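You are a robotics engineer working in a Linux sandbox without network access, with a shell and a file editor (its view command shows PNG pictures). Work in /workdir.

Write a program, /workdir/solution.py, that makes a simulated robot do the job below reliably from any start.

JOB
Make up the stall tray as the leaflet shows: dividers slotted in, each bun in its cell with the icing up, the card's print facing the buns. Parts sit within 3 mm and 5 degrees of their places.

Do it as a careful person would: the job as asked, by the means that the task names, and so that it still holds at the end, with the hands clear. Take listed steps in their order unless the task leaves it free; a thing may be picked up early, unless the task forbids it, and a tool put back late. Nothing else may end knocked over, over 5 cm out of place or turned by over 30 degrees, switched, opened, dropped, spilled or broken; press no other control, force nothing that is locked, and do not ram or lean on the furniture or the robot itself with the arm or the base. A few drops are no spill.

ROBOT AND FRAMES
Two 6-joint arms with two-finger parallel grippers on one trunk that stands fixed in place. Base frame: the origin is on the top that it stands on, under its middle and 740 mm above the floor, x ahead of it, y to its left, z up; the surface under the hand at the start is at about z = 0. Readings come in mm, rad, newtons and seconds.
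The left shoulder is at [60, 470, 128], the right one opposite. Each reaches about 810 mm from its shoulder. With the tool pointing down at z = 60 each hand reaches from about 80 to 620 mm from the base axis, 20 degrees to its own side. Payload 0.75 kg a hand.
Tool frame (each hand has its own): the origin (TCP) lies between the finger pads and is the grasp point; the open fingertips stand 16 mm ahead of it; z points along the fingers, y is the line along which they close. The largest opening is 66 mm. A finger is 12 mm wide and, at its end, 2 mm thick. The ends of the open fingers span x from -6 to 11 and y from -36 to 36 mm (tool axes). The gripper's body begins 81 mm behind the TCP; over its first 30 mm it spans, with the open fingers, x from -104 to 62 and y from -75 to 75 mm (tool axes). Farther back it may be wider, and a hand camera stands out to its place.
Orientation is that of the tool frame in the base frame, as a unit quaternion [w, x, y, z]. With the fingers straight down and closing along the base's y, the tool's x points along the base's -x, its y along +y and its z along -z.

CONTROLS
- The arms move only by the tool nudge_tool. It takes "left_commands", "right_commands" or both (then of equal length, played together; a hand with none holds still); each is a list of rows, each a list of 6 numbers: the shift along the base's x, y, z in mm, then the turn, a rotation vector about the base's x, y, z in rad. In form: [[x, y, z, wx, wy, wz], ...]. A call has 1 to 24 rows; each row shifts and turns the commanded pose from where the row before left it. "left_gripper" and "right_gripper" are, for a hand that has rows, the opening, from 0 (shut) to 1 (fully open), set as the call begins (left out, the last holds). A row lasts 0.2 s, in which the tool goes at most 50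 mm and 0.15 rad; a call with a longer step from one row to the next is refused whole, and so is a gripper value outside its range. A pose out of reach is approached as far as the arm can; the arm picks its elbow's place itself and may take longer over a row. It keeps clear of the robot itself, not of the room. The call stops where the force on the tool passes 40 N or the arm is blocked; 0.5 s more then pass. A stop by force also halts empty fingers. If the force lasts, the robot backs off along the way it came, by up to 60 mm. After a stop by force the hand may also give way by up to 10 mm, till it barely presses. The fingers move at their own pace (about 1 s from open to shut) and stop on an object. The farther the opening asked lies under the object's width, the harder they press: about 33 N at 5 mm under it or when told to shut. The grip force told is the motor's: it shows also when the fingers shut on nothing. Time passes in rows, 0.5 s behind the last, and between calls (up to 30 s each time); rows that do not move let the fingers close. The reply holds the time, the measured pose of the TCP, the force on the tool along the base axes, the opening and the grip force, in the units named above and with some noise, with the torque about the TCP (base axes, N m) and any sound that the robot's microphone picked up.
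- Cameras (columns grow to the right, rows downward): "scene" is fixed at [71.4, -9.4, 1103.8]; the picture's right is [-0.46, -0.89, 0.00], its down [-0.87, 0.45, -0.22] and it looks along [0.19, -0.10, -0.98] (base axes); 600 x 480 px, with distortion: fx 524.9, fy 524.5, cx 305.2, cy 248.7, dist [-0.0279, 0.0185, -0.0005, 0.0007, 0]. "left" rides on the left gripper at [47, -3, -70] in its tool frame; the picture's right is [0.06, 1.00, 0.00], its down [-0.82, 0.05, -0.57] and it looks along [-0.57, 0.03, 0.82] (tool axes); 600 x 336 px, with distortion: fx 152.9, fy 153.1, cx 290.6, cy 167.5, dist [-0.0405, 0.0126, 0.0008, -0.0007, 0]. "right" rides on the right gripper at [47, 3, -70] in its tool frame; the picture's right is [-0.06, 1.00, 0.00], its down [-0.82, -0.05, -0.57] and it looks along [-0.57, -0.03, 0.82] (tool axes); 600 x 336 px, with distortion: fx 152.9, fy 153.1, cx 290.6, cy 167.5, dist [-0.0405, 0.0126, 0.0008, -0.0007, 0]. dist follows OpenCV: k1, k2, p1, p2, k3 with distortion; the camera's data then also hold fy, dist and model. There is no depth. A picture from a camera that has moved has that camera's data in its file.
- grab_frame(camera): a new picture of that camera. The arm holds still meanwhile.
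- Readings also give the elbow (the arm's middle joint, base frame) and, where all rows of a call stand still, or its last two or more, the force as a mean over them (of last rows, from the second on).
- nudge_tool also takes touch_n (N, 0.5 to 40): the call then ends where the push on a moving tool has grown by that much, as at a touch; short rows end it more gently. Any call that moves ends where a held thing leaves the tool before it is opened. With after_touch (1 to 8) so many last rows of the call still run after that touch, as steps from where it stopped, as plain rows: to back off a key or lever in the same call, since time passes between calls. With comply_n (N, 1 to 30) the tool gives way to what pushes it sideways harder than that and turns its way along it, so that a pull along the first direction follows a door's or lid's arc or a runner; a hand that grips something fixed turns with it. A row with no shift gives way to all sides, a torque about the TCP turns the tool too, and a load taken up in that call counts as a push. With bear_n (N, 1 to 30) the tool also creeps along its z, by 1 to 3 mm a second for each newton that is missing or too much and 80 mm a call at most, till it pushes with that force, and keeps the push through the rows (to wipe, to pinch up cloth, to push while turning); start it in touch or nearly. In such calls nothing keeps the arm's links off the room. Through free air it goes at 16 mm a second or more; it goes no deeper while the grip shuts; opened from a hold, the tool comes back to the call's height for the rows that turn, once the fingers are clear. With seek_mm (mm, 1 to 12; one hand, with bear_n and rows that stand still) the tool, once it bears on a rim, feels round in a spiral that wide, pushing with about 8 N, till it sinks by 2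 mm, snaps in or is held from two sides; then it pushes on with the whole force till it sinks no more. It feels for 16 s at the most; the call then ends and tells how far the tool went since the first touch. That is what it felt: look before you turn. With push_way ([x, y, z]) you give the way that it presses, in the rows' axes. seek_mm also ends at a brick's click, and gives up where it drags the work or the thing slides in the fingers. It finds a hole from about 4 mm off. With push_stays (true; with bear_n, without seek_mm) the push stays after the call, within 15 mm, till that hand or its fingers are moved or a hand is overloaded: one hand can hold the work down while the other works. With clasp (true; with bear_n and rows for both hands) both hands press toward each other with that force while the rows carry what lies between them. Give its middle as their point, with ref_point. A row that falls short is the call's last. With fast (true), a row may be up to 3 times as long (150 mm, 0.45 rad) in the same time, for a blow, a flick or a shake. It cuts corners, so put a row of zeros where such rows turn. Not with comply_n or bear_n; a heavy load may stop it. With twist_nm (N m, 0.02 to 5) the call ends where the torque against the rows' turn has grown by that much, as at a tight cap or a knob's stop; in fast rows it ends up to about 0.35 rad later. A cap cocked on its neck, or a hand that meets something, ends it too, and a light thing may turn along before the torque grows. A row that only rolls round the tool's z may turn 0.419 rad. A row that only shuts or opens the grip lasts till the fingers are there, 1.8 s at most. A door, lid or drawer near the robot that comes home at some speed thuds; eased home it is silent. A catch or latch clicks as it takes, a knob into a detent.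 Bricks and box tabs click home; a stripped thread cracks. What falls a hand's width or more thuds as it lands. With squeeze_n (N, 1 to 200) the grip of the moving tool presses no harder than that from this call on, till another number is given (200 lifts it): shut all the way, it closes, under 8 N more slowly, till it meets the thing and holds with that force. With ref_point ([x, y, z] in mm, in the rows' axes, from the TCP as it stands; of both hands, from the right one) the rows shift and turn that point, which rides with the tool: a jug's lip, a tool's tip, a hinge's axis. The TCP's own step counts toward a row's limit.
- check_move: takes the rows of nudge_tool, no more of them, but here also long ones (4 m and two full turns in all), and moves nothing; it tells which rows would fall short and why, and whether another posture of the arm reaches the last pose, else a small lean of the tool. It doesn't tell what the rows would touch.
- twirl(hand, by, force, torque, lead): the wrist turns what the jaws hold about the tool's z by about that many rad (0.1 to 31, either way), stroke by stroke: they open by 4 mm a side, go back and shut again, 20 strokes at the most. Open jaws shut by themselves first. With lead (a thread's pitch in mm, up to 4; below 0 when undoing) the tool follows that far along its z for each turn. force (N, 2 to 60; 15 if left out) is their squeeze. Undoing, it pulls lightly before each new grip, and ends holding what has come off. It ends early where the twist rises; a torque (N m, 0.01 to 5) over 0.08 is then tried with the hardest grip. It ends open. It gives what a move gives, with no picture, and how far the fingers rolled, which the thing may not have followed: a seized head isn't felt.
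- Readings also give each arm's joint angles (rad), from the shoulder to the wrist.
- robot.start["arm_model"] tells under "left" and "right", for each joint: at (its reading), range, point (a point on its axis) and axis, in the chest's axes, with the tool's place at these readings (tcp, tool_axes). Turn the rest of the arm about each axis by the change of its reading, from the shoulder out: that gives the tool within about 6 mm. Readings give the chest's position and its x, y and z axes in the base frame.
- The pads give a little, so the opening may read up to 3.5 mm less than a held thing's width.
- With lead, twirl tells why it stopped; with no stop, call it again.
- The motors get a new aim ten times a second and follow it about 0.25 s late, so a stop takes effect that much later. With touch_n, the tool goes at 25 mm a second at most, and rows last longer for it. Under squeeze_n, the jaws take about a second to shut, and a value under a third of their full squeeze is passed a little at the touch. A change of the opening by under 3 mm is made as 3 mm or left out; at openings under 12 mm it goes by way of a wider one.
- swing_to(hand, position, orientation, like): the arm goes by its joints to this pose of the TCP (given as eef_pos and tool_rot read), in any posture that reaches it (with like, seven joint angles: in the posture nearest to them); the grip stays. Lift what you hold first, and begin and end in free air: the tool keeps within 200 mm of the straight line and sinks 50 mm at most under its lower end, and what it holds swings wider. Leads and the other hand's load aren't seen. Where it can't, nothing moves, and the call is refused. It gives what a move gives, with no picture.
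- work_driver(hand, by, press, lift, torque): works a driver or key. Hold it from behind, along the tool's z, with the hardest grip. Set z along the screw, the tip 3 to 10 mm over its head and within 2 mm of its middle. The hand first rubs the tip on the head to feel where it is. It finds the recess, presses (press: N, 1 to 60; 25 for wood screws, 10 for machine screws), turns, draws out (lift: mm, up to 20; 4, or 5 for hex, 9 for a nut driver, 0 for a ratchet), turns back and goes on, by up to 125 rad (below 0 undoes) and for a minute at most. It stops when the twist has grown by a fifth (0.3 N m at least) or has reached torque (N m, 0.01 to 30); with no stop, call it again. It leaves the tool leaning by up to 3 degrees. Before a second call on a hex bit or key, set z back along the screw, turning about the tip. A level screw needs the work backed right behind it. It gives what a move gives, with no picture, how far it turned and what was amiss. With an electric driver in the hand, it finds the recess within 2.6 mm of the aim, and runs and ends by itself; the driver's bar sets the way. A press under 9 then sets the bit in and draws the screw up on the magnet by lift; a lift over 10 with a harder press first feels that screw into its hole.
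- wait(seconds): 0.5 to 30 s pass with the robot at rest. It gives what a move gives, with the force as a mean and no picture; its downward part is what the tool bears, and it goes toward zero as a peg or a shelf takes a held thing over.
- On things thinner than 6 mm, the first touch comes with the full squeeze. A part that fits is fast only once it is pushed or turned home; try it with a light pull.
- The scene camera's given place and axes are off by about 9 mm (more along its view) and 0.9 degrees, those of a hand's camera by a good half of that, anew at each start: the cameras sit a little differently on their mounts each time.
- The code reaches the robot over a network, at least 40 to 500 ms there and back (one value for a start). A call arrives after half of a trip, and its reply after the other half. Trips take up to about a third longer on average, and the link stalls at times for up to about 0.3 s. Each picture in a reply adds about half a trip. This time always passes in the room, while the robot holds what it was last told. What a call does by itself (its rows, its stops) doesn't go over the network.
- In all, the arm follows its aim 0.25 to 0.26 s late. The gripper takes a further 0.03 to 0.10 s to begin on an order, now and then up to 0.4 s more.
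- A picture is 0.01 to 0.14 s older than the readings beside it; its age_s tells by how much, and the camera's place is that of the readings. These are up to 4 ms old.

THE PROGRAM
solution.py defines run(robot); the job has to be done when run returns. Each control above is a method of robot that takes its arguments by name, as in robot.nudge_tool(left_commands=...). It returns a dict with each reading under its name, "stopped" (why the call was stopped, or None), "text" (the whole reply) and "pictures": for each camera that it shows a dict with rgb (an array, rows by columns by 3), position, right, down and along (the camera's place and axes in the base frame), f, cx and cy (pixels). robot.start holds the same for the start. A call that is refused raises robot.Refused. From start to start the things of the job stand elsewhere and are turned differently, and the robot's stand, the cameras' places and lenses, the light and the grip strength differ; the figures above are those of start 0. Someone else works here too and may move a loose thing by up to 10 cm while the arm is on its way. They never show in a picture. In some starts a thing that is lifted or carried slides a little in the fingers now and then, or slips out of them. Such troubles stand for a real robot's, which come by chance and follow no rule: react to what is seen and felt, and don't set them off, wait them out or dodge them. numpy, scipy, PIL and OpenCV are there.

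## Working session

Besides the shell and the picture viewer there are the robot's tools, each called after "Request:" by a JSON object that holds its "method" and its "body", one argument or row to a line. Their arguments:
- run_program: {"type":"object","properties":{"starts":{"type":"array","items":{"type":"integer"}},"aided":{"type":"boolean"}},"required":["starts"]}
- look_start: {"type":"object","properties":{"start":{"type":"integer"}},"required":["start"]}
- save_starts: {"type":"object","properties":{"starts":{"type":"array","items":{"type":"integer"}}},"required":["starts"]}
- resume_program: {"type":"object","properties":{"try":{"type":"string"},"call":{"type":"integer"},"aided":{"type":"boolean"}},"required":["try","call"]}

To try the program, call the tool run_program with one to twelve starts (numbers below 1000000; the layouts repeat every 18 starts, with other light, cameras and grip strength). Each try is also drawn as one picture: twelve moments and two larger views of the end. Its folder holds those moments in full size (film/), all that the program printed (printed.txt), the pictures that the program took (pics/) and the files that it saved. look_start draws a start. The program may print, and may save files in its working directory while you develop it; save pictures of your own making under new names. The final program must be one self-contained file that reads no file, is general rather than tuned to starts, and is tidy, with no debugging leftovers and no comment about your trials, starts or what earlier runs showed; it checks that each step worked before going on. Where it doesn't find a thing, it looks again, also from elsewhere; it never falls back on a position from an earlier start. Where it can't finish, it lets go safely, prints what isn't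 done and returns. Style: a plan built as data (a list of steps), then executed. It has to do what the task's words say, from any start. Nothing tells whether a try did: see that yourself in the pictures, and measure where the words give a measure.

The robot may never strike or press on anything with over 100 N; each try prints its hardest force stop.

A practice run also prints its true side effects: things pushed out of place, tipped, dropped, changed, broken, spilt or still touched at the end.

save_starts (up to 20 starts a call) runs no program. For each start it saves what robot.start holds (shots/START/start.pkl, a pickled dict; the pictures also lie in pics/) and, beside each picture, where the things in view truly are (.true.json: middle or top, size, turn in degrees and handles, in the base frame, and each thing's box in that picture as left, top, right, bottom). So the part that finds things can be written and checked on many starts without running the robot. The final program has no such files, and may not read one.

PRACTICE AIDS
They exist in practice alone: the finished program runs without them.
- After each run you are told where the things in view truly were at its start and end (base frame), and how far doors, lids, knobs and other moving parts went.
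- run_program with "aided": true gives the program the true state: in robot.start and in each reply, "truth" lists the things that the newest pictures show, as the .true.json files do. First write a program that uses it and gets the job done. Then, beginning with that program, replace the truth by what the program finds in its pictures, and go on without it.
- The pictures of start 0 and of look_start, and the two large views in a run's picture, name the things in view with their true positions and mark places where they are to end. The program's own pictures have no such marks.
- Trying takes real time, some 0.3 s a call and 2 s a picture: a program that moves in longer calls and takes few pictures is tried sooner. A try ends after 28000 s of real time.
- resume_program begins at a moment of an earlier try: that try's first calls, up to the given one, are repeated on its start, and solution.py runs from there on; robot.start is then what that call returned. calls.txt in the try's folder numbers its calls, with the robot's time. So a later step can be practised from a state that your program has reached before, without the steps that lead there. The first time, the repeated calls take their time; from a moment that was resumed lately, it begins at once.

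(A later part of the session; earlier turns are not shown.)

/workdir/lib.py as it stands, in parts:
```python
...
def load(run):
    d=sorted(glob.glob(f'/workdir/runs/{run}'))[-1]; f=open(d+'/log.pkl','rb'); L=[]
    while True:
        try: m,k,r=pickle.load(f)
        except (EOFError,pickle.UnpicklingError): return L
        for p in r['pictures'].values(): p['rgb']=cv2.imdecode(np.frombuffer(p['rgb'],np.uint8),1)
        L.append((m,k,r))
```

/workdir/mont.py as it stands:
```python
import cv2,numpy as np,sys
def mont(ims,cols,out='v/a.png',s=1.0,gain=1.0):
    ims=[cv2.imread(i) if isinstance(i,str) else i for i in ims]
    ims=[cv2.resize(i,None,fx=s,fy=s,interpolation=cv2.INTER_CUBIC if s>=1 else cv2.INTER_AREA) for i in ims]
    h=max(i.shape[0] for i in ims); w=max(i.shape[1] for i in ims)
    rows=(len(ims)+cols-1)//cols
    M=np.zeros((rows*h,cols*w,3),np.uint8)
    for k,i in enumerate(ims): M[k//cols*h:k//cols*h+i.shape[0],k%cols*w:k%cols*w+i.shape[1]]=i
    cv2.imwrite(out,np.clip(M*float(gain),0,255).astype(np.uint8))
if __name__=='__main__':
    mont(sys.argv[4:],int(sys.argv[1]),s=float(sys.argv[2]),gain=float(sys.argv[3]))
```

Request:
{"method": "run_program", "body": {
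  "starts": [0,1,2,3,4,5,6,7,8,9,10,11]
}}

```text
start 0: the program ran to its end; ended at 19 s after 12 calls; force stops 0; side effects: none; picture: runs/008_start0/film.png
truly, at the start (base frame, mm): wooden stall tray middle [308.0, 5.0, 14.0], turned -4.0 degrees; long divider middle [413.0, 321.0, 17.0], turned 6.0 degrees; short divider middle [347.0, 274.0, 17.0], turned 6.0 degrees; short divider middle [351.0, 234.0, 17.0], turned 6.0 degrees; short divider middle [355.0, 194.0, 17.0], turned 6.0 degrees; stall card middle [510.0, 250.0, 41.0], turned 6.0 degrees; strawberry bun middle [320.0, -454.0, 19.0], turned -5.0 degrees; vanilla bun middle [328.0, -542.0, 19.0], turned 99.0 degrees; pandan bun middle [106.0, -192.0, 19.0], turned -151.0 degrees; chocolate bun middle [482.0, -165.0, 19.0], turned -102.0 degrees; pandan bun middle [395.0, -303.0, 19.0], turned -165.0 degrees; chocolate bun middle [270.0, -321.0, 19.0], turned 11.0 degrees; strawberry bun middle [331.0, -171.0, 19.0], turned -109.0 degrees; vanilla bun middle [521.0, -341.0, 19.0], turned -104.0 degrees; divider stand middle [419.0, 261.0, 12.0], turned -84.0 degrees; leaflet middle [639.0, -80.0, 133.0], turned -90.0 degrees
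truly, at the end (base frame, mm): wooden stall tray middle [308.0, 5.0, 14.0], turned -4.0 degrees; long divider middle [413.0, 321.0, 17.0], turned 6.0 degrees; short divider middle [347.0, 274.0, 17.0], turned 6.0 degrees; short divider middle [351.0, 234.0, 17.0], turned 6.0 degrees; short divider middle [355.0, 194.0, 17.0], turned 6.0 degrees; stall card middle [510.0, 250.0, 41.0], turned 6.0 degrees; strawberry bun middle [320.0, -454.0, 19.0], turned -5.0 degrees; vanilla bun middle [328.0, -542.0, 19.0], turned 99.0 degrees; pandan bun middle [106.0, -192.0, 19.0], turned -151.0 degrees; chocolate bun middle [482.0, -165.0, 19.0], turned -102.0 degrees; pandan bun middle [395.0, -303.0, 19.0], turned -165.0 degrees; chocolate bun middle [270.0, -321.0, 19.0], turned 11.0 degrees; strawberry bun middle [331.0, -171.0, 19.0], turned -109.0 degrees; vanilla bun middle [521.0, -341.0, 19.0], turned -104.0 degrees; divider stand middle [419.0, 261.0, 12.0], turned -84.0 degrees; rod guide middle [300.0, 470.0, 8.0], turned -90.0 degrees
left [-0.8  -0.9  -0.2  -0.    0.   -0.11] [[ 1.36  0.81 -0.76  0.   -0.04  0.  ]
 [ 1.36 -0.81 -0.76  0.   -0.04  0.  ]]
right [-0.6   0.2   1.2   0.   -0.23 -0.11] [[-0.3   1.01  0.55  0.    0.    0.  ]
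 [ 0.3  -1.01  0.55  0.    0.    0.  ]]
right [ 1.5  -0.3  -1.5  -0.3   0.36 -0.23] [[ 1.55 -1.32  1.21  0.   -0.75  0.67]
 [ 2.16 -3.34  1.21  0.    0.75  0.67]]
left [ 0.   -1.5  -0.6   0.2   0.16  0.23] [[ 2.34 -1.27  0.57  0.   -0.64  2.19]
 [ 0.37 -2.89  0.57  0.    0.55 -2.19]]
calls 12 robot time 18.5 real 14 cpu 0

start 1: the program ran to its end; ended at 18 s after 12 calls; force stops 0; side effects: none; picture: runs/008_start1/film.png
truly, at the start (base frame, mm): wooden stall tray middle [355.0, 31.0, 14.0], turned 179.0 degrees; long divider middle [301.0, 312.0, 17.0], turned -10.0 degrees; short divider middle [225.0, 285.0, 17.0], turned -10.0 degrees; short divider middle [217.0, 246.0, 17.0], turned -10.0 degrees; short divider middle [210.0, 207.0, 17.0], turned -10.0 degrees; stall card middle [375.0, 218.0, 41.0], turned -10.0 degrees; strawberry bun middle [530.0, -394.0, 19.0], turned 35.0 degrees; vanilla bun middle [208.0, -442.0, 19.0], turned 59.0 degrees; pandan bun middle [391.0, -255.0, 19.0], turned 22.0 degrees; chocolate bun middle [142.0, -205.0, 19.0], turned -80.0 degrees; pandan bun middle [261.0, -228.0, 19.0], turned -125.0 degrees; chocolate bun middle [336.0, -476.0, 19.0], turned -106.0 degrees; strawberry bun middle [357.0, -162.0, 19.0], turned 101.0 degrees; vanilla bun middle [481.0, -301.0, 19.0], turned 95.0 degrees; divider stand middle [290.0, 253.0, 12.0], turned -100.0 degrees; leaflet middle [638.0, -32.0, 133.0], turned -89.0 degrees
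truly, at the end (base frame, mm): wooden stall tray middle [355.0, 31.0, 14.0], turned 179.0 degrees; long divider middle [301.0, 312.0, 17.0], turned -10.0 degrees; short divider middle [225.0, 285.0, 17.0], turned -10.0 degrees; short divider middle [217.0, 246.0, 17.0], turned -10.0 degrees; short divider middle [210.0, 207.0, 17.0], turned -10.0 degrees; stall card middle [375.0, 218.0, 41.0], turned -10.0 degrees; strawberry bun middle [530.0, -394.0, 19.0], turned 35.0 degrees; vanilla bun middle [208.0, -442.0, 19.0], turned 59.0 degrees; pandan bun middle [391.0, -255.0, 19.0], turned 22.0 degrees; chocolate bun middle [142.0, -205.0, 19.0], turned -80.0 degrees; pandan bun middle [261.0, -228.0, 19.0], turned -125.0 degrees; chocolate bun middle [336.0, -476.0, 19.0], turned -106.0 degrees; strawberry bun middle [357.0, -162.0, 19.0], turned 101.0 degrees; vanilla bun middle [481.0, -301.0, 19.0], turned 95.0 degrees; divider stand middle [290.0, 253.0, 12.0], turned -100.0 degrees; rod guide middle [300.0, 470.0, 8.0], turned -90.0 degrees
left [ 0.3  -0.6  -1.5   0.23 -0.23  0.11] [[ 2.11  0.86 -2.15  0.    2.4   2.38]
 [ 2.11 -0.86 -2.15  0.   -2.4   2.38]]
right [ 0.9   0.   -1.3   0.    0.   -0.11] [[ 0.    0.   -0.99  0.    1.51 -0.6 ]
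 [ 0.    0.   -0.99  0.   -1.51  0.6 ]]
right [ 0.4  -0.5  -0.6  -0.2   0.16 -0.13] [[ 0.67 -0.76 -0.89  0.    0.82 -0.6 ]
 [ 0.67 -0.76 -0.89  0.   -0.82  0.6 ]]
left [ 0.8   0.3  -1.2   0.2   0.16  0.13] [[ 1.23 -0.33 -2.25 -0.    2.35  2.17]
 [ 2.98 -2.04 -2.25  0.   -2.35  2.59]]
calls 12 robot time 18.2 real 13 cpu 0

start 2: the program ran to its end; ended at 21 s after 12 calls; force stops 0; side effects: none; picture: runs/008_start2/film.png
truly, at the start (base frame, mm): wooden stall tray middle [330.0, 16.0, 14.0], turned -89.0 degrees; long divider middle [386.0, 347.0, 17.0], turned 3.0 degrees; short divider middle [319.0, 303.0, 17.0], turned 3.0 degrees; short divider middle [321.0, 263.0, 17.0], turned 3.0 degrees; short divider middle [323.0, 223.0, 17.0], turned 3.0 degrees; stall card middle [481.0, 272.0, 41.0], turned 3.0 degrees; strawberry bun middle [528.0, -371.0, 19.0], turned -138.0 degrees; vanilla bun middle [129.0, -38.0, 19.0], turned 132.0 degrees; pandan bun middle [243.0, -257.0, 19.0], turned 97.0 degrees; chocolate bun middle [385.0, -307.0, 19.0], turned 173.0 degrees; pandan bun middle [324.0, -415.0, 19.0], turned -66.0 degrees; chocolate bun middle [195.0, -384.0, 19.0], turned 77.0 degrees; strawberry bun middle [381.0, -221.0, 19.0], turned -154.0 degrees; vanilla bun middle [56.0, -170.0, 19.0], turned -135.0 degrees; leaflet middle [562.0, -45.0, 133.0], turned -89.0 degrees; divider stand middle [390.0, 287.0, 12.0], turned -87.0 degrees
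truly, at the end (base frame, mm): wooden stall tray middle [330.0, 16.0, 14.0], turned -89.0 degrees; long divider middle [386.0, 347.0, 17.0], turned 3.0 degrees; short divider middle [319.0, 303.0, 17.0], turned 3.0 degrees; short divider middle [321.0, 263.0, 17.0], turned 3.0 degrees; short divider middle [323.0, 223.0, 17.0], turned 3.0 degrees; stall card middle [481.0, 272.0, 41.0], turned 3.0 degrees; strawberry bun middle [528.0, -371.0, 19.0], turned -138.0 degrees; vanilla bun middle [129.0, -38.0, 19.0], turned 132.0 degrees; pandan bun middle [243.0, -257.0, 19.0], turned 97.0 degrees; chocolate bun middle [385.0, -307.0, 19.0], turned 173.0 degrees; pandan bun middle [324.0, -415.0, 19.0], turned -66.0 degrees; chocolate bun middle [195.0, -384.0, 19.0], turned 77.0 degrees; strawberry bun middle [381.0, -221.0, 19.0], turned -154.0 degrees; vanilla bun middle [56.0, -170.0, 19.0], turned -135.0 degrees; divider stand middle [390.0, 287.0, 12.0], turned -87.0 degrees; rod guide middle [250.0, 520.0, 8.0], turned -90.0 degrees
left [-4.3   0.4  -0.4   0.   -0.    0.11] [[-0.61  0.   -2.4   0.   -0.9  -0.01]
 [-0.61  0.   -2.4   0.   -0.9  -0.01]]
right [-2.1  -0.5  -0.5  -0.23 -0.34 -0.11] [[-0.46  2.4  -2.4   0.    1.3  -0.73]
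 [ 0.46 -2.4  -2.4   0.   -1.3   0.73]]
right [ 0.1   1.   -0.3  -0.15  0.31 -0.23] [[-0.45  0.49 -0.92 -0.81  0.13 -1.9 ]
 [ 0.47 -4.31 -0.92 -0.81 -0.13 -0.43]]
left [-0.4  -1.4   0.2   0.05 -0.15  0.02] [[ 1.23 -0.67 -1.58  0.   -0.79  1.99]
 [-2.45 -0.67 -1.58  0.   -1.02 -2.01]]
calls 12 robot time 20.2 real 14 cpu 0

start 3: the program ran to its end; ended at 19 s after 12 calls; force stops 0; side effects: none; picture: runs/008_start3/film.png
truly, at the start (base frame, mm): wooden stall tray middle [425.0, 56.0, 14.0], turned -87.0 degrees; long divider middle [431.0, 418.0, 17.0], turned -8.0 degrees; short divider middle [356.0, 387.0, 17.0], turned -8.0 degrees; short divider middle [351.0, 348.0, 17.0], turned -8.0 degrees; short divider middle [345.0, 308.0, 17.0], turned -8.0 degrees; stall card middle [509.0, 326.0, 41.0], turned -8.0 degrees; strawberry bun middle [436.0, -354.0, 19.0], turned 126.0 degrees; vanilla bun middle [470.0, -217.0, 19.0], turned -61.0 degrees; pandan bun middle [270.0, -292.0, 19.0], turned 151.0 degrees; chocolate bun middle [159.0, 11.0, 19.0], turned -149.0 degrees; pandan bun middle [609.0, -274.0, 19.0], turned 4.0 degrees; chocolate bun middle [401.0, -456.0, 19.0], turned 8.0 degrees; strawberry bun middle [355.0, -176.0, 19.0], turned -172.0 degrees; vanilla bun middle [206.0, -101.0, 19.0], turned -170.0 degrees; leaflet middle [636.0, 33.0, 133.0], turned -89.0 degrees; divider stand middle [423.0, 358.0, 12.0], turned -98.0 degrees
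truly, at the end (base frame, mm): wooden stall tray middle [425.0, 56.0, 14.0], turned -87.0 degrees; long divider middle [431.0, 418.0, 17.0], turned -8.0 degrees; short divider middle [356.0, 387.0, 17.0], turned -8.0 degrees; short divider middle [351.0, 348.0, 17.0], turned -8.0 degrees; short divider middle [345.0, 308.0, 17.0], turned -8.0 degrees; stall card middle [509.0, 326.0, 41.0], turned -8.0 degrees; strawberry bun middle [436.0, -354.0, 19.0], turned 126.0 degrees; vanilla bun middle [470.0, -217.0, 19.0], turned -61.0 degrees; pandan bun middle [270.0, -292.0, 19.0], turned 151.0 degrees; chocolate bun middle [159.0, 11.0, 19.0], turned -149.0 degrees; pandan bun middle [609.0, -274.0, 19.0], turned 4.0 degrees; chocolate bun middle [401.0, -456.0, 19.0], turned 8.0 degrees; strawberry bun middle [355.0, -176.0, 19.0], turned -172.0 degrees; vanilla bun middle [206.0, -101.0, 19.0], turned -170.0 degrees; divider stand middle [423.0, 358.0, 12.0], turned -98.0 degrees; rod guide middle [300.0, 570.0, 8.0], turned -90.0 degrees
left [-0.4  -2.   -0.8  -0.11  0.46 -0.11] [[ 2.39 -0.93 -0.19  0.   -1.27  1.96]
 [ 2.39  0.93 -0.19  0.   -1.27  1.96]]
right [-1.5  -0.7  -0.9  -0.34  0.    0.11] [[-0.76  1.65 -2.08  0.    0.42  0.34]
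 [ 0.76 -1.65 -2.08  0.    0.42 -0.34]]
right [-0.3   1.4  -0.8  -0.1  -0.05 -0.13] [[-2.32  0.53 -1.83  0.54  1.03 -1.91]
 [-0.8  -2.78 -1.83  0.54 -0.19 -2.59]]
left [ 1.5  -0.2  -1.4   0.3   0.11  0.13] [[ 1.63 -3.12  0.44 -0.54 -1.33  1.89]
 [ 3.15 -1.25  0.44 -0.54 -1.22  2.03]]
calls 12 robot time 18.5 real 13 cpu 0

start 4: the program ran to its end; ended at 18 s after 12 calls; force stops 0; side effects: none; picture: runs/008_start4/film.png
truly, at the start (base frame, mm): wooden stall tray middle [387.0, 62.0, 14.0], turned -87.0 degrees; long divider middle [362.0, 403.0, 17.0], turned 0.0 degrees; short divider middle [292.0, 363.0, 17.0], turned 0.0 degrees; short divider middle [292.0, 323.0, 17.0], turned 0.0 degrees; short divider middle [292.0, 283.0, 17.0], turned 0.0 degrees; stall card middle [452.0, 324.0, 41.0], turned 0.0 degrees; strawberry bun middle [332.0, -322.0, 19.0], turned -174.0 degrees; vanilla bun middle [490.0, -357.0, 19.0], turned -100.0 degrees; pandan bun middle [628.0, -274.0, 19.0], turned -59.0 degrees; chocolate bun middle [282.0, -200.0, 19.0], turned -95.0 degrees; pandan bun middle [139.0, -319.0, 19.0], turned -53.0 degrees; chocolate bun middle [219.0, 12.0, 19.0], turned 121.0 degrees; strawberry bun middle [370.0, -202.0, 19.0], turned 178.0 degrees; vanilla bun middle [496.0, -270.0, 19.0], turned 99.0 degrees; divider stand middle [362.0, 343.0, 12.0], turned -90.0 degrees; leaflet middle [620.0, 21.0, 133.0], turned -86.0 degrees
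truly, at the end (base frame, mm): wooden stall tray middle [387.0, 62.0, 14.0], turned -87.0 degrees; long divider middle [362.0, 403.0, 17.0], turned 0.0 degrees; short divider middle [292.0, 363.0, 17.0], turned 0.0 degrees; short divider middle [292.0, 323.0, 17.0], turned 0.0 degrees; short divider middle [292.0, 283.0, 17.0], turned 0.0 degrees; stall card middle [452.0, 324.0, 41.0], turned 0.0 degrees; strawberry bun middle [332.0, -322.0, 19.0], turned -174.0 degrees; vanilla bun middle [490.0, -357.0, 19.0], turned -100.0 degrees; pandan bun middle [628.0, -274.0, 19.0], turned -59.0 degrees; chocolate bun middle [282.0, -200.0, 19.0], turned -95.0 degrees; pandan bun middle [139.0, -319.0, 19.0], turned -53.0 degrees; chocolate bun middle [219.0, 12.0, 19.0], turned 121.0 degrees; strawberry bun middle [370.0, -202.0, 19.0], turned 178.0 degrees; vanilla bun middle [496.0, -270.0, 19.0], turned 99.0 degrees; divider stand middle [362.0, 343.0, 12.0], turned -90.0 degrees; rod guide middle [300.0, 570.0, 8.0], turned -90.0 degrees
left [-2.    0.2  -0.7   0.11  0.11 -0.34] [[ 0.3  0.   0.   0.  -0.4  0. ]
 [ 0.3  0.   0.   0.  -0.4  0. ]]
right [-2.7   0.4   0.4   0.23  0.11  0.34] [[ 0.61  2.07 -1.01  0.   -1.66  2.07]
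 [-0.61 -2.07 -1.01  0.   -1.66 -2.07]]
right [-0.4  -0.1  -0.3  -0.2   0.16 -0.13] [[ 0.33  1.49 -0.78 -0.   -2.66  1.13]
 [-0.88 -2.64 -0.78  0.   -0.67 -3.01]]
left [ 0.5  -0.9  -1.1   0.15  0.31 -0.03] [[-0.1  -2.11  0.86  0.8  -0.76 -0.58]
 [ 0.71 -2.11  0.86 -0.8  -0.04  0.58]]
calls 12 robot time 17.8 real 13 cpu 0

start 5: the program ran to its end; ended at 18 s after 12 calls; force stops 0; side effects: none; picture: runs/008_start5/film.png
truly, at the start (base frame, mm): wooden stall tray middle [263.0, 45.0, 14.0], turned 179.0 degrees; long divider middle [487.0, 365.0, 17.0], turned 4.0 degrees; short divider middle [421.0, 319.0, 17.0], turned 4.0 degrees; short divider middle [424.0, 279.0, 17.0], turned 4.0 degrees; short divider middle [427.0, 239.0, 17.0], turned 4.0 degrees; stall card middle [583.0, 292.0, 41.0], turned 4.0 degrees; strawberry bun middle [441.0, -255.0, 19.0], turned 63.0 degrees; vanilla bun middle [505.0, -384.0, 19.0], turned -173.0 degrees; pandan bun middle [223.0, -145.0, 19.0], turned -60.0 degrees; chocolate bun middle [460.0, -104.0, 19.0], turned -111.0 degrees; pandan bun middle [520.0, -494.0, 19.0], turned -95.0 degrees; chocolate bun middle [261.0, -420.0, 19.0], turned 148.0 degrees; strawberry bun middle [350.0, -398.0, 19.0], turned 102.0 degrees; vanilla bun middle [264.0, -271.0, 19.0], turned 118.0 degrees; leaflet middle [626.0, -40.0, 133.0], turned -91.0 degrees; divider stand middle [492.0, 305.0, 12.0], turned -86.0 degrees
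truly, at the end (base frame, mm): wooden stall tray middle [263.0, 45.0, 14.0], turned 179.0 degrees; long divider middle [487.0, 365.0, 17.0], turned 4.0 degrees; short divider middle [421.0, 319.0, 17.0], turned 4.0 degrees; short divider middle [424.0, 279.0, 17.0], turned 4.0 degrees; short divider middle [427.0, 239.0, 17.0], turned 4.0 degrees; stall card middle [583.0, 292.0, 41.0], turned 4.0 degrees; strawberry bun middle [441.0, -255.0, 19.0], turned 63.0 degrees; vanilla bun middle [505.0, -384.0, 19.0], turned -173.0 degrees; pandan bun middle [223.0, -145.0, 19.0], turned -60.0 degrees; chocolate bun middle [460.0, -104.0, 19.0], turned -111.0 degrees; pandan bun middle [520.0, -494.0, 19.0], turned -95.0 degrees; chocolate bun middle [261.0, -420.0, 19.0], turned 148.0 degrees; strawberry bun middle [350.0, -398.0, 19.0], turned 102.0 degrees; vanilla bun middle [264.0, -271.0, 19.0], turned 118.0 degrees; divider stand middle [492.0, 305.0, 12.0], turned -86.0 degrees; rod guide middle [300.0, 520.0, 8.0], turned -90.0 degrees
left [-2.   -0.1   0.3  -0.11  0.23 -0.23] [[-0.45  0.    0.    0.   -1.84 -1.48]
 [-0.45  0.    0.    0.   -1.84 -1.48]]
right [-1.5   0.2  -0.3   0.23  0.23 -0.23] [[ 0.91  0.74 -0.83 -1.24 -1.12 -0.63]
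 [-0.91 -0.74 -0.83 -1.24 -1.12  0.63]]
right [ 1.2  -0.3   1.1  -0.41  0.06 -0.13] [[ 1.36 -0.94  1.57 -0.17 -3.52 -0.88]
 [-0.46 -2.42  1.57 -2.32  1.28  0.37]]
left [ 0.2  -0.6  -2.1   0.25  0.    0.13] [[ 0.35 -1.4  -0.81 -0.8  -0.71  0.02]
 [-1.25 -1.4  -0.81 -0.8  -2.97 -2.99]]
calls 12 robot time 17.5 real 13 cpu 0

start 6: the program ran to its end; ended at 18 s after 12 calls; force stops 0; side effects: none; picture: runs/008_start6/film.png
truly, at the start (base frame, mm): wooden stall tray middle [294.0, -130.0, 14.0], turned -167.0 degrees; long divider middle [391.0, 212.0, 17.0], turned 7.0 degrees; short divider middle [326.0, 164.0, 17.0], turned 7.0 degrees; short divider middle [331.0, 124.0, 17.0], turned 7.0 degrees; short divider middle [335.0, 85.0, 17.0], turned 7.0 degrees; stall card middle [490.0, 143.0, 41.0], turned 7.0 degrees; strawberry bun middle [446.0, -555.0, 19.0], turned 100.0 degrees; vanilla bun middle [325.0, -469.0, 19.0], turned 129.0 degrees; pandan bun middle [251.0, -340.0, 19.0], turned -150.0 degrees; chocolate bun middle [218.0, -456.0, 19.0], turned 129.0 degrees; pandan bun middle [160.0, -627.0, 19.0], turned 44.0 degrees; chocolate bun middle [274.0, -647.0, 19.0], turned -142.0 degrees; strawberry bun middle [449.0, -360.0, 19.0], turned -145.0 degrees; vanilla bun middle [635.0, -445.0, 19.0], turned -138.0 degrees; piston middle [375.0, 440.0, 44.0], turned -90.0 degrees; nozzle middle [450.0, 440.0, 34.0], turned -90.0 degrees
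truly, at the end (base frame, mm): wooden stall tray middle [294.0, -130.0, 14.0], turned -167.0 degrees; long divider middle [391.0, 212.0, 17.0], turned 7.0 degrees; short divider middle [326.0, 164.0, 17.0], turned 7.0 degrees; short divider middle [331.0, 124.0, 17.0], turned 7.0 degrees; short divider middle [335.0, 85.0, 17.0], turned 7.0 degrees; stall card middle [490.0, 143.0, 41.0], turned 7.0 degrees; strawberry bun middle [446.0, -555.0, 19.0], turned 100.0 degrees; vanilla bun middle [325.0, -469.0, 19.0], turned 129.0 degrees; pandan bun middle [251.0, -340.0, 19.0], turned -150.0 degrees; chocolate bun middle [218.0, -456.0, 19.0], turned 129.0 degrees; pandan bun middle [160.0, -627.0, 19.0], turned 44.0 degrees; chocolate bun middle [274.0, -647.0, 19.0], turned -142.0 degrees; strawberry bun middle [449.0, -360.0, 19.0], turned -145.0 degrees; vanilla bun middle [635.0, -445.0, 19.0], turned -138.0 degrees; rod guide middle [300.0, 370.0, 8.0], turned -90.0 degrees; piston middle [375.0, 375.0, 44.0], turned -90.0 degrees
left [0.3  0.   0.2  0.11 0.23 0.23] [[ 0.59 -1.09  0.96 -0.62 -1.07  1.63]
 [-0.59  1.09  0.96 -0.62 -1.07 -1.63]]
right [-0.3   0.1   0.5  -0.   -0.34  0.  ] [[-0.15  0.    0.    0.    0.88  0.  ]
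 [ 0.15  0.    0.    0.   -0.88  0.  ]]
right [ 0.1   0.2  -1.2  -0.25  0.   -0.13] [[-0.77 -0.98 -0.3   0.    1.08 -1.33]
 [-0.47 -0.98 -0.3   0.   -1.08 -1.33]]
left [-0.4   0.1  -2.5   0.3   0.36  0.13] [[ 0.48 -2.48 -0.26 -0.08 -0.88  2.16]
 [-0.48 -0.29 -0.26 -1.16 -1.26 -2.16]]
calls 12 robot time 17.7 real 13 cpu 0

start 7: the program ran to its end; ended at 22 s after 12 calls; force stops 0; side effects: none; picture: runs/008_start7/film.png
truly, at the start (base frame, mm): wooden stall tray middle [412.0, 57.0, 14.0], turned -90.0 degrees; long divider middle [346.0, 424.0, 17.0], turned 6.0 degrees; short divider middle [280.0, 377.0, 17.0], turned 6.0 degrees; short divider middle [285.0, 338.0, 17.0], turned 6.0 degrees; short divider middle [289.0, 298.0, 17.0], turned 6.0 degrees; stall card middle [444.0, 354.0, 41.0], turned 6.0 degrees; strawberry bun middle [510.0, -427.0, 19.0], turned -68.0 degrees; vanilla bun middle [515.0, -299.0, 19.0], turned 51.0 degrees; pandan bun middle [110.0, -200.0, 19.0], turned -56.0 degrees; chocolate bun middle [282.0, -206.0, 19.0], turned 94.0 degrees; pandan bun middle [367.0, -184.0, 19.0], turned 63.0 degrees; chocolate bun middle [467.0, -208.0, 19.0], turned 178.0 degrees; strawberry bun middle [209.0, 114.0, 19.0], turned 173.0 degrees; vanilla bun middle [231.0, 28.0, 19.0], turned -30.0 degrees; leaflet middle [631.0, 49.0, 133.0], turned -88.0 degrees; divider stand middle [352.0, 365.0, 12.0], turned -84.0 degrees
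truly, at the end (base frame, mm): wooden stall tray middle [412.0, 57.0, 14.0], turned -90.0 degrees; long divider middle [346.0, 424.0, 17.0], turned 6.0 degrees; short divider middle [280.0, 377.0, 17.0], turned 6.0 degrees; short divider middle [285.0, 338.0, 17.0], turned 6.0 degrees; short divider middle [289.0, 298.0, 17.0], turned 6.0 degrees; stall card middle [444.0, 354.0, 41.0], turned 6.0 degrees; strawberry bun middle [510.0, -427.0, 19.0], turned -68.0 degrees; vanilla bun middle [515.0, -299.0, 19.0], turned 51.0 degrees; pandan bun middle [110.0, -200.0, 19.0], turned -56.0 degrees; chocolate bun middle [282.0, -206.0, 19.0], turned 94.0 degrees; pandan bun middle [367.0, -184.0, 19.0], turned 63.0 degrees; chocolate bun middle [467.0, -208.0, 19.0], turned 178.0 degrees; strawberry bun middle [209.0, 114.0, 19.0], turned 173.0 degrees; vanilla bun middle [231.0, 28.0, 19.0], turned -30.0 degrees; divider stand middle [352.0, 365.0, 12.0], turned -84.0 degrees; piston middle [375.0, 575.0, 44.0], turned -90.0 degrees
left [-1.4   0.8  -1.    0.11  0.46 -0.  ] [[-0.6   0.07 -1.09  0.   -1.38 -0.77]
 [-0.6  -0.07 -1.09  0.   -1.38 -0.77]]
right [-1.6  -0.5  -0.6  -0.23  0.11  0.23] [[-0.45  1.29 -1.52  1.25 -0.38  1.08]
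 [ 0.45 -1.29 -1.52 -1.25 -0.38 -1.08]]
right [ 1.2   1.5  -1.5   0.    0.25 -0.13] [[ 0.35 -1.11 -0.7   0.17  0.49  1.26]
 [ 1.25 -3.69 -0.7  -2.32 -1.24 -0.89]]
left [ 0.4  -0.9  -0.2   0.05  0.1   0.23] [[-0.54 -1.23 -0.08  0.27 -1.62  0.49]
 [-0.66 -1.38 -0.08 -0.27 -1.13 -2.02]]
calls 12 robot time 21.4 real 15 cpu 0

start 8: the program ran to its end; ended at 21 s after 12 calls; force stops 0; side effects: none; picture: runs/008_start8/film.png
truly, at the start (base frame, mm): wooden stall tray middle [378.0, -19.0, 14.0], turned -93.0 degrees; long divider middle [269.0, 303.0, 17.0], turned 3.0 degrees; short divider middle [201.0, 259.0, 17.0], turned 3.0 degrees; short divider middle [203.0, 219.0, 17.0], turned 3.0 degrees; short divider middle [205.0, 179.0, 17.0], turned 3.0 degrees; stall card middle [363.0, 228.0, 41.0], turned 3.0 degrees; strawberry bun middle [369.0, -514.0, 19.0], turned 150.0 degrees; vanilla bun middle [131.0, -248.0, 19.0], turned -10.0 degrees; pandan bun middle [195.0, -160.0, 19.0], turned -8.0 degrees; chocolate bun middle [173.0, -31.0, 19.0], turned 170.0 degrees; pandan bun middle [519.0, -312.0, 19.0], turned 80.0 degrees; chocolate bun middle [268.0, -300.0, 19.0], turned 156.0 degrees; strawberry bun middle [245.0, -405.0, 19.0], turned 131.0 degrees; vanilla bun middle [372.0, -253.0, 19.0], turned -27.0 degrees; divider stand middle [272.0, 243.0, 12.0], turned -87.0 degrees; leaflet middle [589.0, -30.0, 133.0], turned -90.0 degrees
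truly, at the end (base frame, mm): wooden stall tray middle [378.0, -19.0, 14.0], turned -93.0 degrees; long divider middle [269.0, 303.0, 17.0], turned 3.0 degrees; short divider middle [201.0, 259.0, 17.0], turned 3.0 degrees; short divider middle [203.0, 219.0, 17.0], turned 3.0 degrees; short divider middle [205.0, 179.0, 17.0], turned 3.0 degrees; stall card middle [363.0, 228.0, 41.0], turned 3.0 degrees; strawberry bun middle [369.0, -514.0, 19.0], turned 150.0 degrees; vanilla bun middle [131.0, -248.0, 19.0], turned -10.0 degrees; pandan bun middle [195.0, -160.0, 19.0], turned -8.0 degrees; chocolate bun middle [173.0, -31.0, 19.0], turned 170.0 degrees; pandan bun middle [519.0, -312.0, 19.0], turned 80.0 degrees; chocolate bun middle [268.0, -300.0, 19.0], turned 156.0 degrees; strawberry bun middle [245.0, -405.0, 19.0], turned 131.0 degrees; vanilla bun middle [372.0, -253.0, 19.0], turned -27.0 degrees; divider stand middle [272.0, 243.0, 12.0], turned -87.0 degrees; rod guide middle [250.0, 520.0, 8.0], turned -90.0 degrees
left [ 0.1  -0.5  -0.8  -0.23 -0.23 -0.11] [[-0.45  0.   -1.43  1.25  1.76  0.  ]
 [-0.45  0.   -1.43 -1.25 -1.76  0.  ]]
right [ 0.1   0.6  -0.3   0.    0.11  0.34] [[-0.9  -0.4  -0.04  0.   -0.17  0.  ]
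 [ 0.9   0.4  -0.04  0.   -0.17  0.  ]]
right [ 0.5   0.2  -1.6  -0.25  0.    0.03] [[-1.18 -1.63 -0.49  0.    0.45 -0.19]
 [ 0.62 -0.84 -0.49  0.   -0.78 -0.19]]
left [ 0.6   0.6  -0.4   0.1  -0.05  0.13] [[-0.97 -0.09 -1.75  0.71  1.9   0.17]
 [ 0.07 -0.09 -1.75 -1.78 -1.9  -0.17]]
calls 12 robot time 20.6 real 15 cpu 0

start 9: the program ran to its end; ended at 21 s after 12 calls; force stops 0; side effects: none; picture: runs/008_start9/film.png
truly, at the start (base frame, mm): wooden stall tray middle [367.0, -43.0, 14.0], turned -82.0 degrees; long divider middle [417.0, 325.0, 17.0], turned -15.0 degrees; short divider middle [339.0, 305.0, 17.0], turned -15.0 degrees; short divider middle [328.0, 266.0, 17.0], turned -15.0 degrees; short divider middle [318.0, 228.0, 17.0], turned -15.0 degrees; stall card middle [483.0, 224.0, 41.0], turned -15.0 degrees; strawberry bun middle [282.0, -486.0, 19.0], turned -164.0 degrees; vanilla bun middle [402.0, -267.0, 19.0], turned -51.0 degrees; pandan bun middle [76.0, -161.0, 19.0], turned 51.0 degrees; chocolate bun middle [133.0, -43.0, 19.0], turned 53.0 degrees; pandan bun middle [526.0, -377.0, 19.0], turned -117.0 degrees; chocolate bun middle [181.0, -218.0, 19.0], turned 141.0 degrees; strawberry bun middle [386.0, -422.0, 19.0], turned -69.0 degrees; vanilla bun middle [281.0, -269.0, 19.0], turned 87.0 degrees; nozzle middle [400.0, 470.0, 34.0], turned -90.0 degrees; piston middle [325.0, 475.0, 44.0], turned -90.0 degrees
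truly, at the end (base frame, mm): wooden stall tray middle [367.0, -43.0, 14.0], turned -82.0 degrees; long divider middle [417.0, 325.0, 17.0], turned -15.0 degrees; short divider middle [339.0, 305.0, 17.0], turned -15.0 degrees; short divider middle [328.0, 266.0, 17.0], turned -15.0 degrees; short divider middle [318.0, 228.0, 17.0], turned -15.0 degrees; stall card middle [483.0, 224.0, 41.0], turned -15.0 degrees; strawberry bun middle [282.0, -486.0, 19.0], turned -164.0 degrees; vanilla bun middle [402.0, -267.0, 19.0], turned -51.0 degrees; pandan bun middle [76.0, -161.0, 19.0], turned 51.0 degrees; chocolate bun middle [133.0, -43.0, 19.0], turned 53.0 degrees; pandan bun middle [526.0, -377.0, 19.0], turned -117.0 degrees; chocolate bun middle [181.0, -218.0, 19.0], turned 141.0 degrees; strawberry bun middle [386.0, -422.0, 19.0], turned -69.0 degrees; vanilla bun middle [281.0, -269.0, 19.0], turned 87.0 degrees; divider stand middle [401.0, 267.0, 12.0], turned -105.0 degrees; rod guide middle [250.0, 470.0, 8.0], turned -90.0 degrees
left [-0.8  0.8  0.6 -0.   0.  -0. ] [[-1.2   0.6   0.21  0.   -0.81 -1.2 ]
 [-1.2  -0.6   0.21 -0.   -0.81 -1.2 ]]
right [-0.8   0.3  -0.1   0.23  0.11  0.34] [[ 0.75  0.4  -0.38 -1.24 -0.62  2.22]
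 [-0.75 -0.4  -0.38 -1.24 -0.62 -2.22]]
right [ 0.8   0.5  -1.   -0.15  0.05 -0.13] [[ 0.91 -1.05 -0.04 -0.97 -0.33  1.7 ]
 [-0.59 -1.85 -0.04 -1.51 -0.92 -2.74]]
left [ 0.3   0.   -1.6   0.35  0.46  0.13] [[-2.03 -1.6   0.64  0.   -2.   -1.4 ]
 [-0.38 -2.8   0.64 -0.    0.38 -1.01]]
calls 12 robot time 19.9 real 14 cpu 0

start 10: the program ran to its end; ended at 14 s after 12 calls; force stops 0; side effects: none; picture: runs/008_start10/film.png
truly, at the start (base frame, mm): wooden stall tray middle [394.0, -138.0, 14.0], turned -83.0 degrees; long divider middle [492.0, 219.0, 17.0], turned -13.0 degrees; short divider middle [415.0, 196.0, 17.0], turned -13.0 degrees; short divider middle [406.0, 157.0, 17.0], turned -13.0 degrees; short divider middle [397.0, 118.0, 17.0], turned -13.0 degrees; stall card middle [562.0, 121.0, 41.0], turned -13.0 degrees; strawberry bun middle [561.0, -567.0, 19.0], turned 62.0 degrees; vanilla bun middle [328.0, -429.0, 19.0], turned 125.0 degrees; pandan bun middle [235.0, -351.0, 19.0], turned 83.0 degrees; chocolate bun middle [224.0, -468.0, 19.0], turned 8.0 degrees; pandan bun middle [451.0, -463.0, 19.0], turned 125.0 degrees; chocolate bun middle [155.0, -606.0, 19.0], turned -173.0 degrees; strawberry bun middle [414.0, -368.0, 19.0], turned 83.0 degrees; vanilla bun middle [169.0, -156.0, 19.0], turned -102.0 degrees; piston middle [375.0, 440.0, 44.0], turned -90.0 degrees; nozzle middle [450.0, 440.0, 34.0], turned -90.0 degrees
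truly, at the end (base frame, mm): wooden stall tray middle [394.0, -138.0, 14.0], turned -83.0 degrees; long divider middle [492.0, 219.0, 17.0], turned -13.0 degrees; short divider middle [415.0, 196.0, 17.0], turned -13.0 degrees; short divider middle [406.0, 157.0, 17.0], turned -13.0 degrees; short divider middle [397.0, 118.0, 17.0], turned -13.0 degrees; stall card middle [562.0, 121.0, 41.0], turned -13.0 degrees; strawberry bun middle [561.0, -567.0, 19.0], turned 62.0 degrees; vanilla bun middle [328.0, -429.0, 19.0], turned 125.0 degrees; pandan bun middle [235.0, -351.0, 19.0], turned 83.0 degrees; chocolate bun middle [224.0, -468.0, 19.0], turned 8.0 degrees; pandan bun middle [451.0, -463.0, 19.0], turned 125.0 degrees; chocolate bun middle [155.0, -606.0, 19.0], turned -173.0 degrees; strawberry bun middle [414.0, -368.0, 19.0], turned 83.0 degrees; vanilla bun middle [169.0, -156.0, 19.0], turned -102.0 degrees; rod guide middle [300.0, 370.0, 8.0], turned -90.0 degrees; piston middle [375.0, 375.0, 44.0], turned -90.0 degrees
left [ 1.2  -0.8  -0.4   0.11  0.23  0.  ] [[ 1.78 -1.79  0.83 -0.61 -0.24  1.62]
 [ 1.78  1.79  0.83  0.61 -0.24  1.62]]
right [-0.4   0.1   1.3   0.23  0.    0.23] [[ 1.05  0.04  1.32 -1.25  0.    0.  ]
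 [-1.05 -0.04  1.32 -1.25  0.    0.  ]]
right [ 0.2  -0.1  -1.1  -0.25  0.   -0.02] [[ 0.71 -0.76  0.96 -0.44  0.09 -0.5 ]
 [-1.39 -0.83  0.96 -2.05 -0.09 -0.5 ]]
left [ 1.3   0.2  -1.1   0.3   0.36  0.13] [[ 0.17 -4.06  1.83 -0.09 -1.39  0.65]
 [ 3.4  -0.48  1.83  0.09  0.91  2.59]]
calls 12 robot time 13.9 real 11 cpu 0

start 11: the program ran to its end; ended at 19 s after 12 calls; force stops 0; side effects: none; picture: runs/008_start11/film.png
truly, at the start (base frame, mm): wooden stall tray middle [427.0, 40.0, 14.0], turned -92.0 degrees; long divider middle [371.0, 374.0, 17.0], turned -1.0 degrees; short divider middle [300.0, 336.0, 17.0], turned -1.0 degrees; short divider middle [299.0, 296.0, 17.0], turned -1.0 degrees; short divider middle [299.0, 256.0, 17.0], turned -1.0 degrees; stall card middle [459.0, 292.0, 41.0], turned -1.0 degrees; strawberry bun middle [74.0, -156.0, 19.0], turned 86.0 degrees; vanilla bun middle [253.0, 148.0, 19.0], turned -138.0 degrees; pandan bun middle [423.0, -247.0, 19.0], turned 32.0 degrees; chocolate bun middle [622.0, -262.0, 19.0], turned 99.0 degrees; pandan bun middle [455.0, -162.0, 19.0], turned 180.0 degrees; chocolate bun middle [85.0, -274.0, 19.0], turned 118.0 degrees; strawberry bun middle [163.0, -11.0, 19.0], turned 115.0 degrees; vanilla bun middle [474.0, -336.0, 19.0], turned 161.0 degrees; divider stand middle [370.0, 314.0, 12.0], turned -91.0 degrees; leaflet middle [648.0, 34.0, 133.0], turned -91.0 degrees
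truly, at the end (base frame, mm): wooden stall tray middle [427.0, 40.0, 14.0], turned -92.0 degrees; long divider middle [371.0, 374.0, 17.0], turned -1.0 degrees; short divider middle [300.0, 336.0, 17.0], turned -1.0 degrees; short divider middle [299.0, 296.0, 17.0], turned -1.0 degrees; short divider middle [299.0, 256.0, 17.0], turned -1.0 degrees; stall card middle [459.0, 292.0, 41.0], turned -1.0 degrees; strawberry bun middle [74.0, -156.0, 19.0], turned 86.0 degrees; vanilla bun middle [253.0, 148.0, 19.0], turned -138.0 degrees; pandan bun middle [423.0, -247.0, 19.0], turned 32.0 degrees; chocolate bun middle [622.0, -262.0, 19.0], turned 99.0 degrees; pandan bun middle [455.0, -162.0, 19.0], turned 180.0 degrees; chocolate bun middle [85.0, -274.0, 19.0], turned 118.0 degrees; strawberry bun middle [163.0, -11.0, 19.0], turned 115.0 degrees; vanilla bun middle [474.0, -336.0, 19.0], turned 161.0 degrees; divider stand middle [370.0, 314.0, 12.0], turned -91.0 degrees; rod guide middle [300.0, 570.0, 8.0], turned -90.0 degrees
left [-2.1   0.4  -0.1  -0.11  0.23 -0.23] [[-1.21  1.25 -0.97  0.62 -1.49 -2.24]
 [-1.21 -1.25 -0.97 -0.62 -1.49 -2.24]]
right [-2.1  -0.5  -0.4   0.    0.34  0.11] [[ 0.75  0.    0.    0.01 -1.68  0.  ]
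 [-0.75  0.    0.    0.01 -1.68  0.  ]]
right [ 0.6   0.5  -1.5  -0.25  0.26  0.03] [[ 1.12 -2.06  0.41  0.01 -1.91  0.52]
 [-0.38 -2.06  0.41  0.01 -1.45  0.52]]
left [ 0.6  -0.1  -0.3   0.36 -0.05  0.13] [[-0.69 -0.08 -0.03 -0.72 -2.43 -1.  ]
 [-1.72 -2.59 -0.03 -1.96 -0.54 -3.48]]
calls 12 robot time 18.9 real 14 cpu 0
```

```bash
cd /workdir && ls -l --time-style=full-iso runs/008_*/log.pkl | awk '{print $7,$9}' | sort | tr '\n' ' ' && cat > t14.py <<'E'
from lib import *
ims=[]
for i in (0,2,8,9):
    L=load(f'008_start{i}')
    P=[list(r['pictures'].values())[0]['rgb'][...,::-1] for m,k,r in L if m=='grab_frame']
    ims+=[P[0],P[4],np.vstack([P[2][:240],P[3][:240]]),np.vstack([P[1][:240],P[5][:240]])]
mont(ims,4,s=.75,gain=1.2)
E
python3 t14.py
```

```text
02:30:53.839401791 runs/008_start4/log.pkl 02:30:54.931401837 runs/008_start0/log.pkl 02:30:54.979401839 runs/008_start11/log.pkl 02:30:56.211401891 runs/008_start7/log.pkl 02:31:01.331402107 runs/008_start10/log.pkl 02:31:02.647402163 runs/008_start9/log.pkl 02:31:02.771402168 runs/008_start6/log.pkl 02:31:02.991402177 runs/008_start3/log.pkl 02:31:11.835402550 runs/008_start1/log.pkl 02:31:12.539402580 runs/008_start5/log.pkl 02:31:14.159402648 runs/008_start2/log.pkl 02:31:14.999402684 runs/008_start8/log.pkl 
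```

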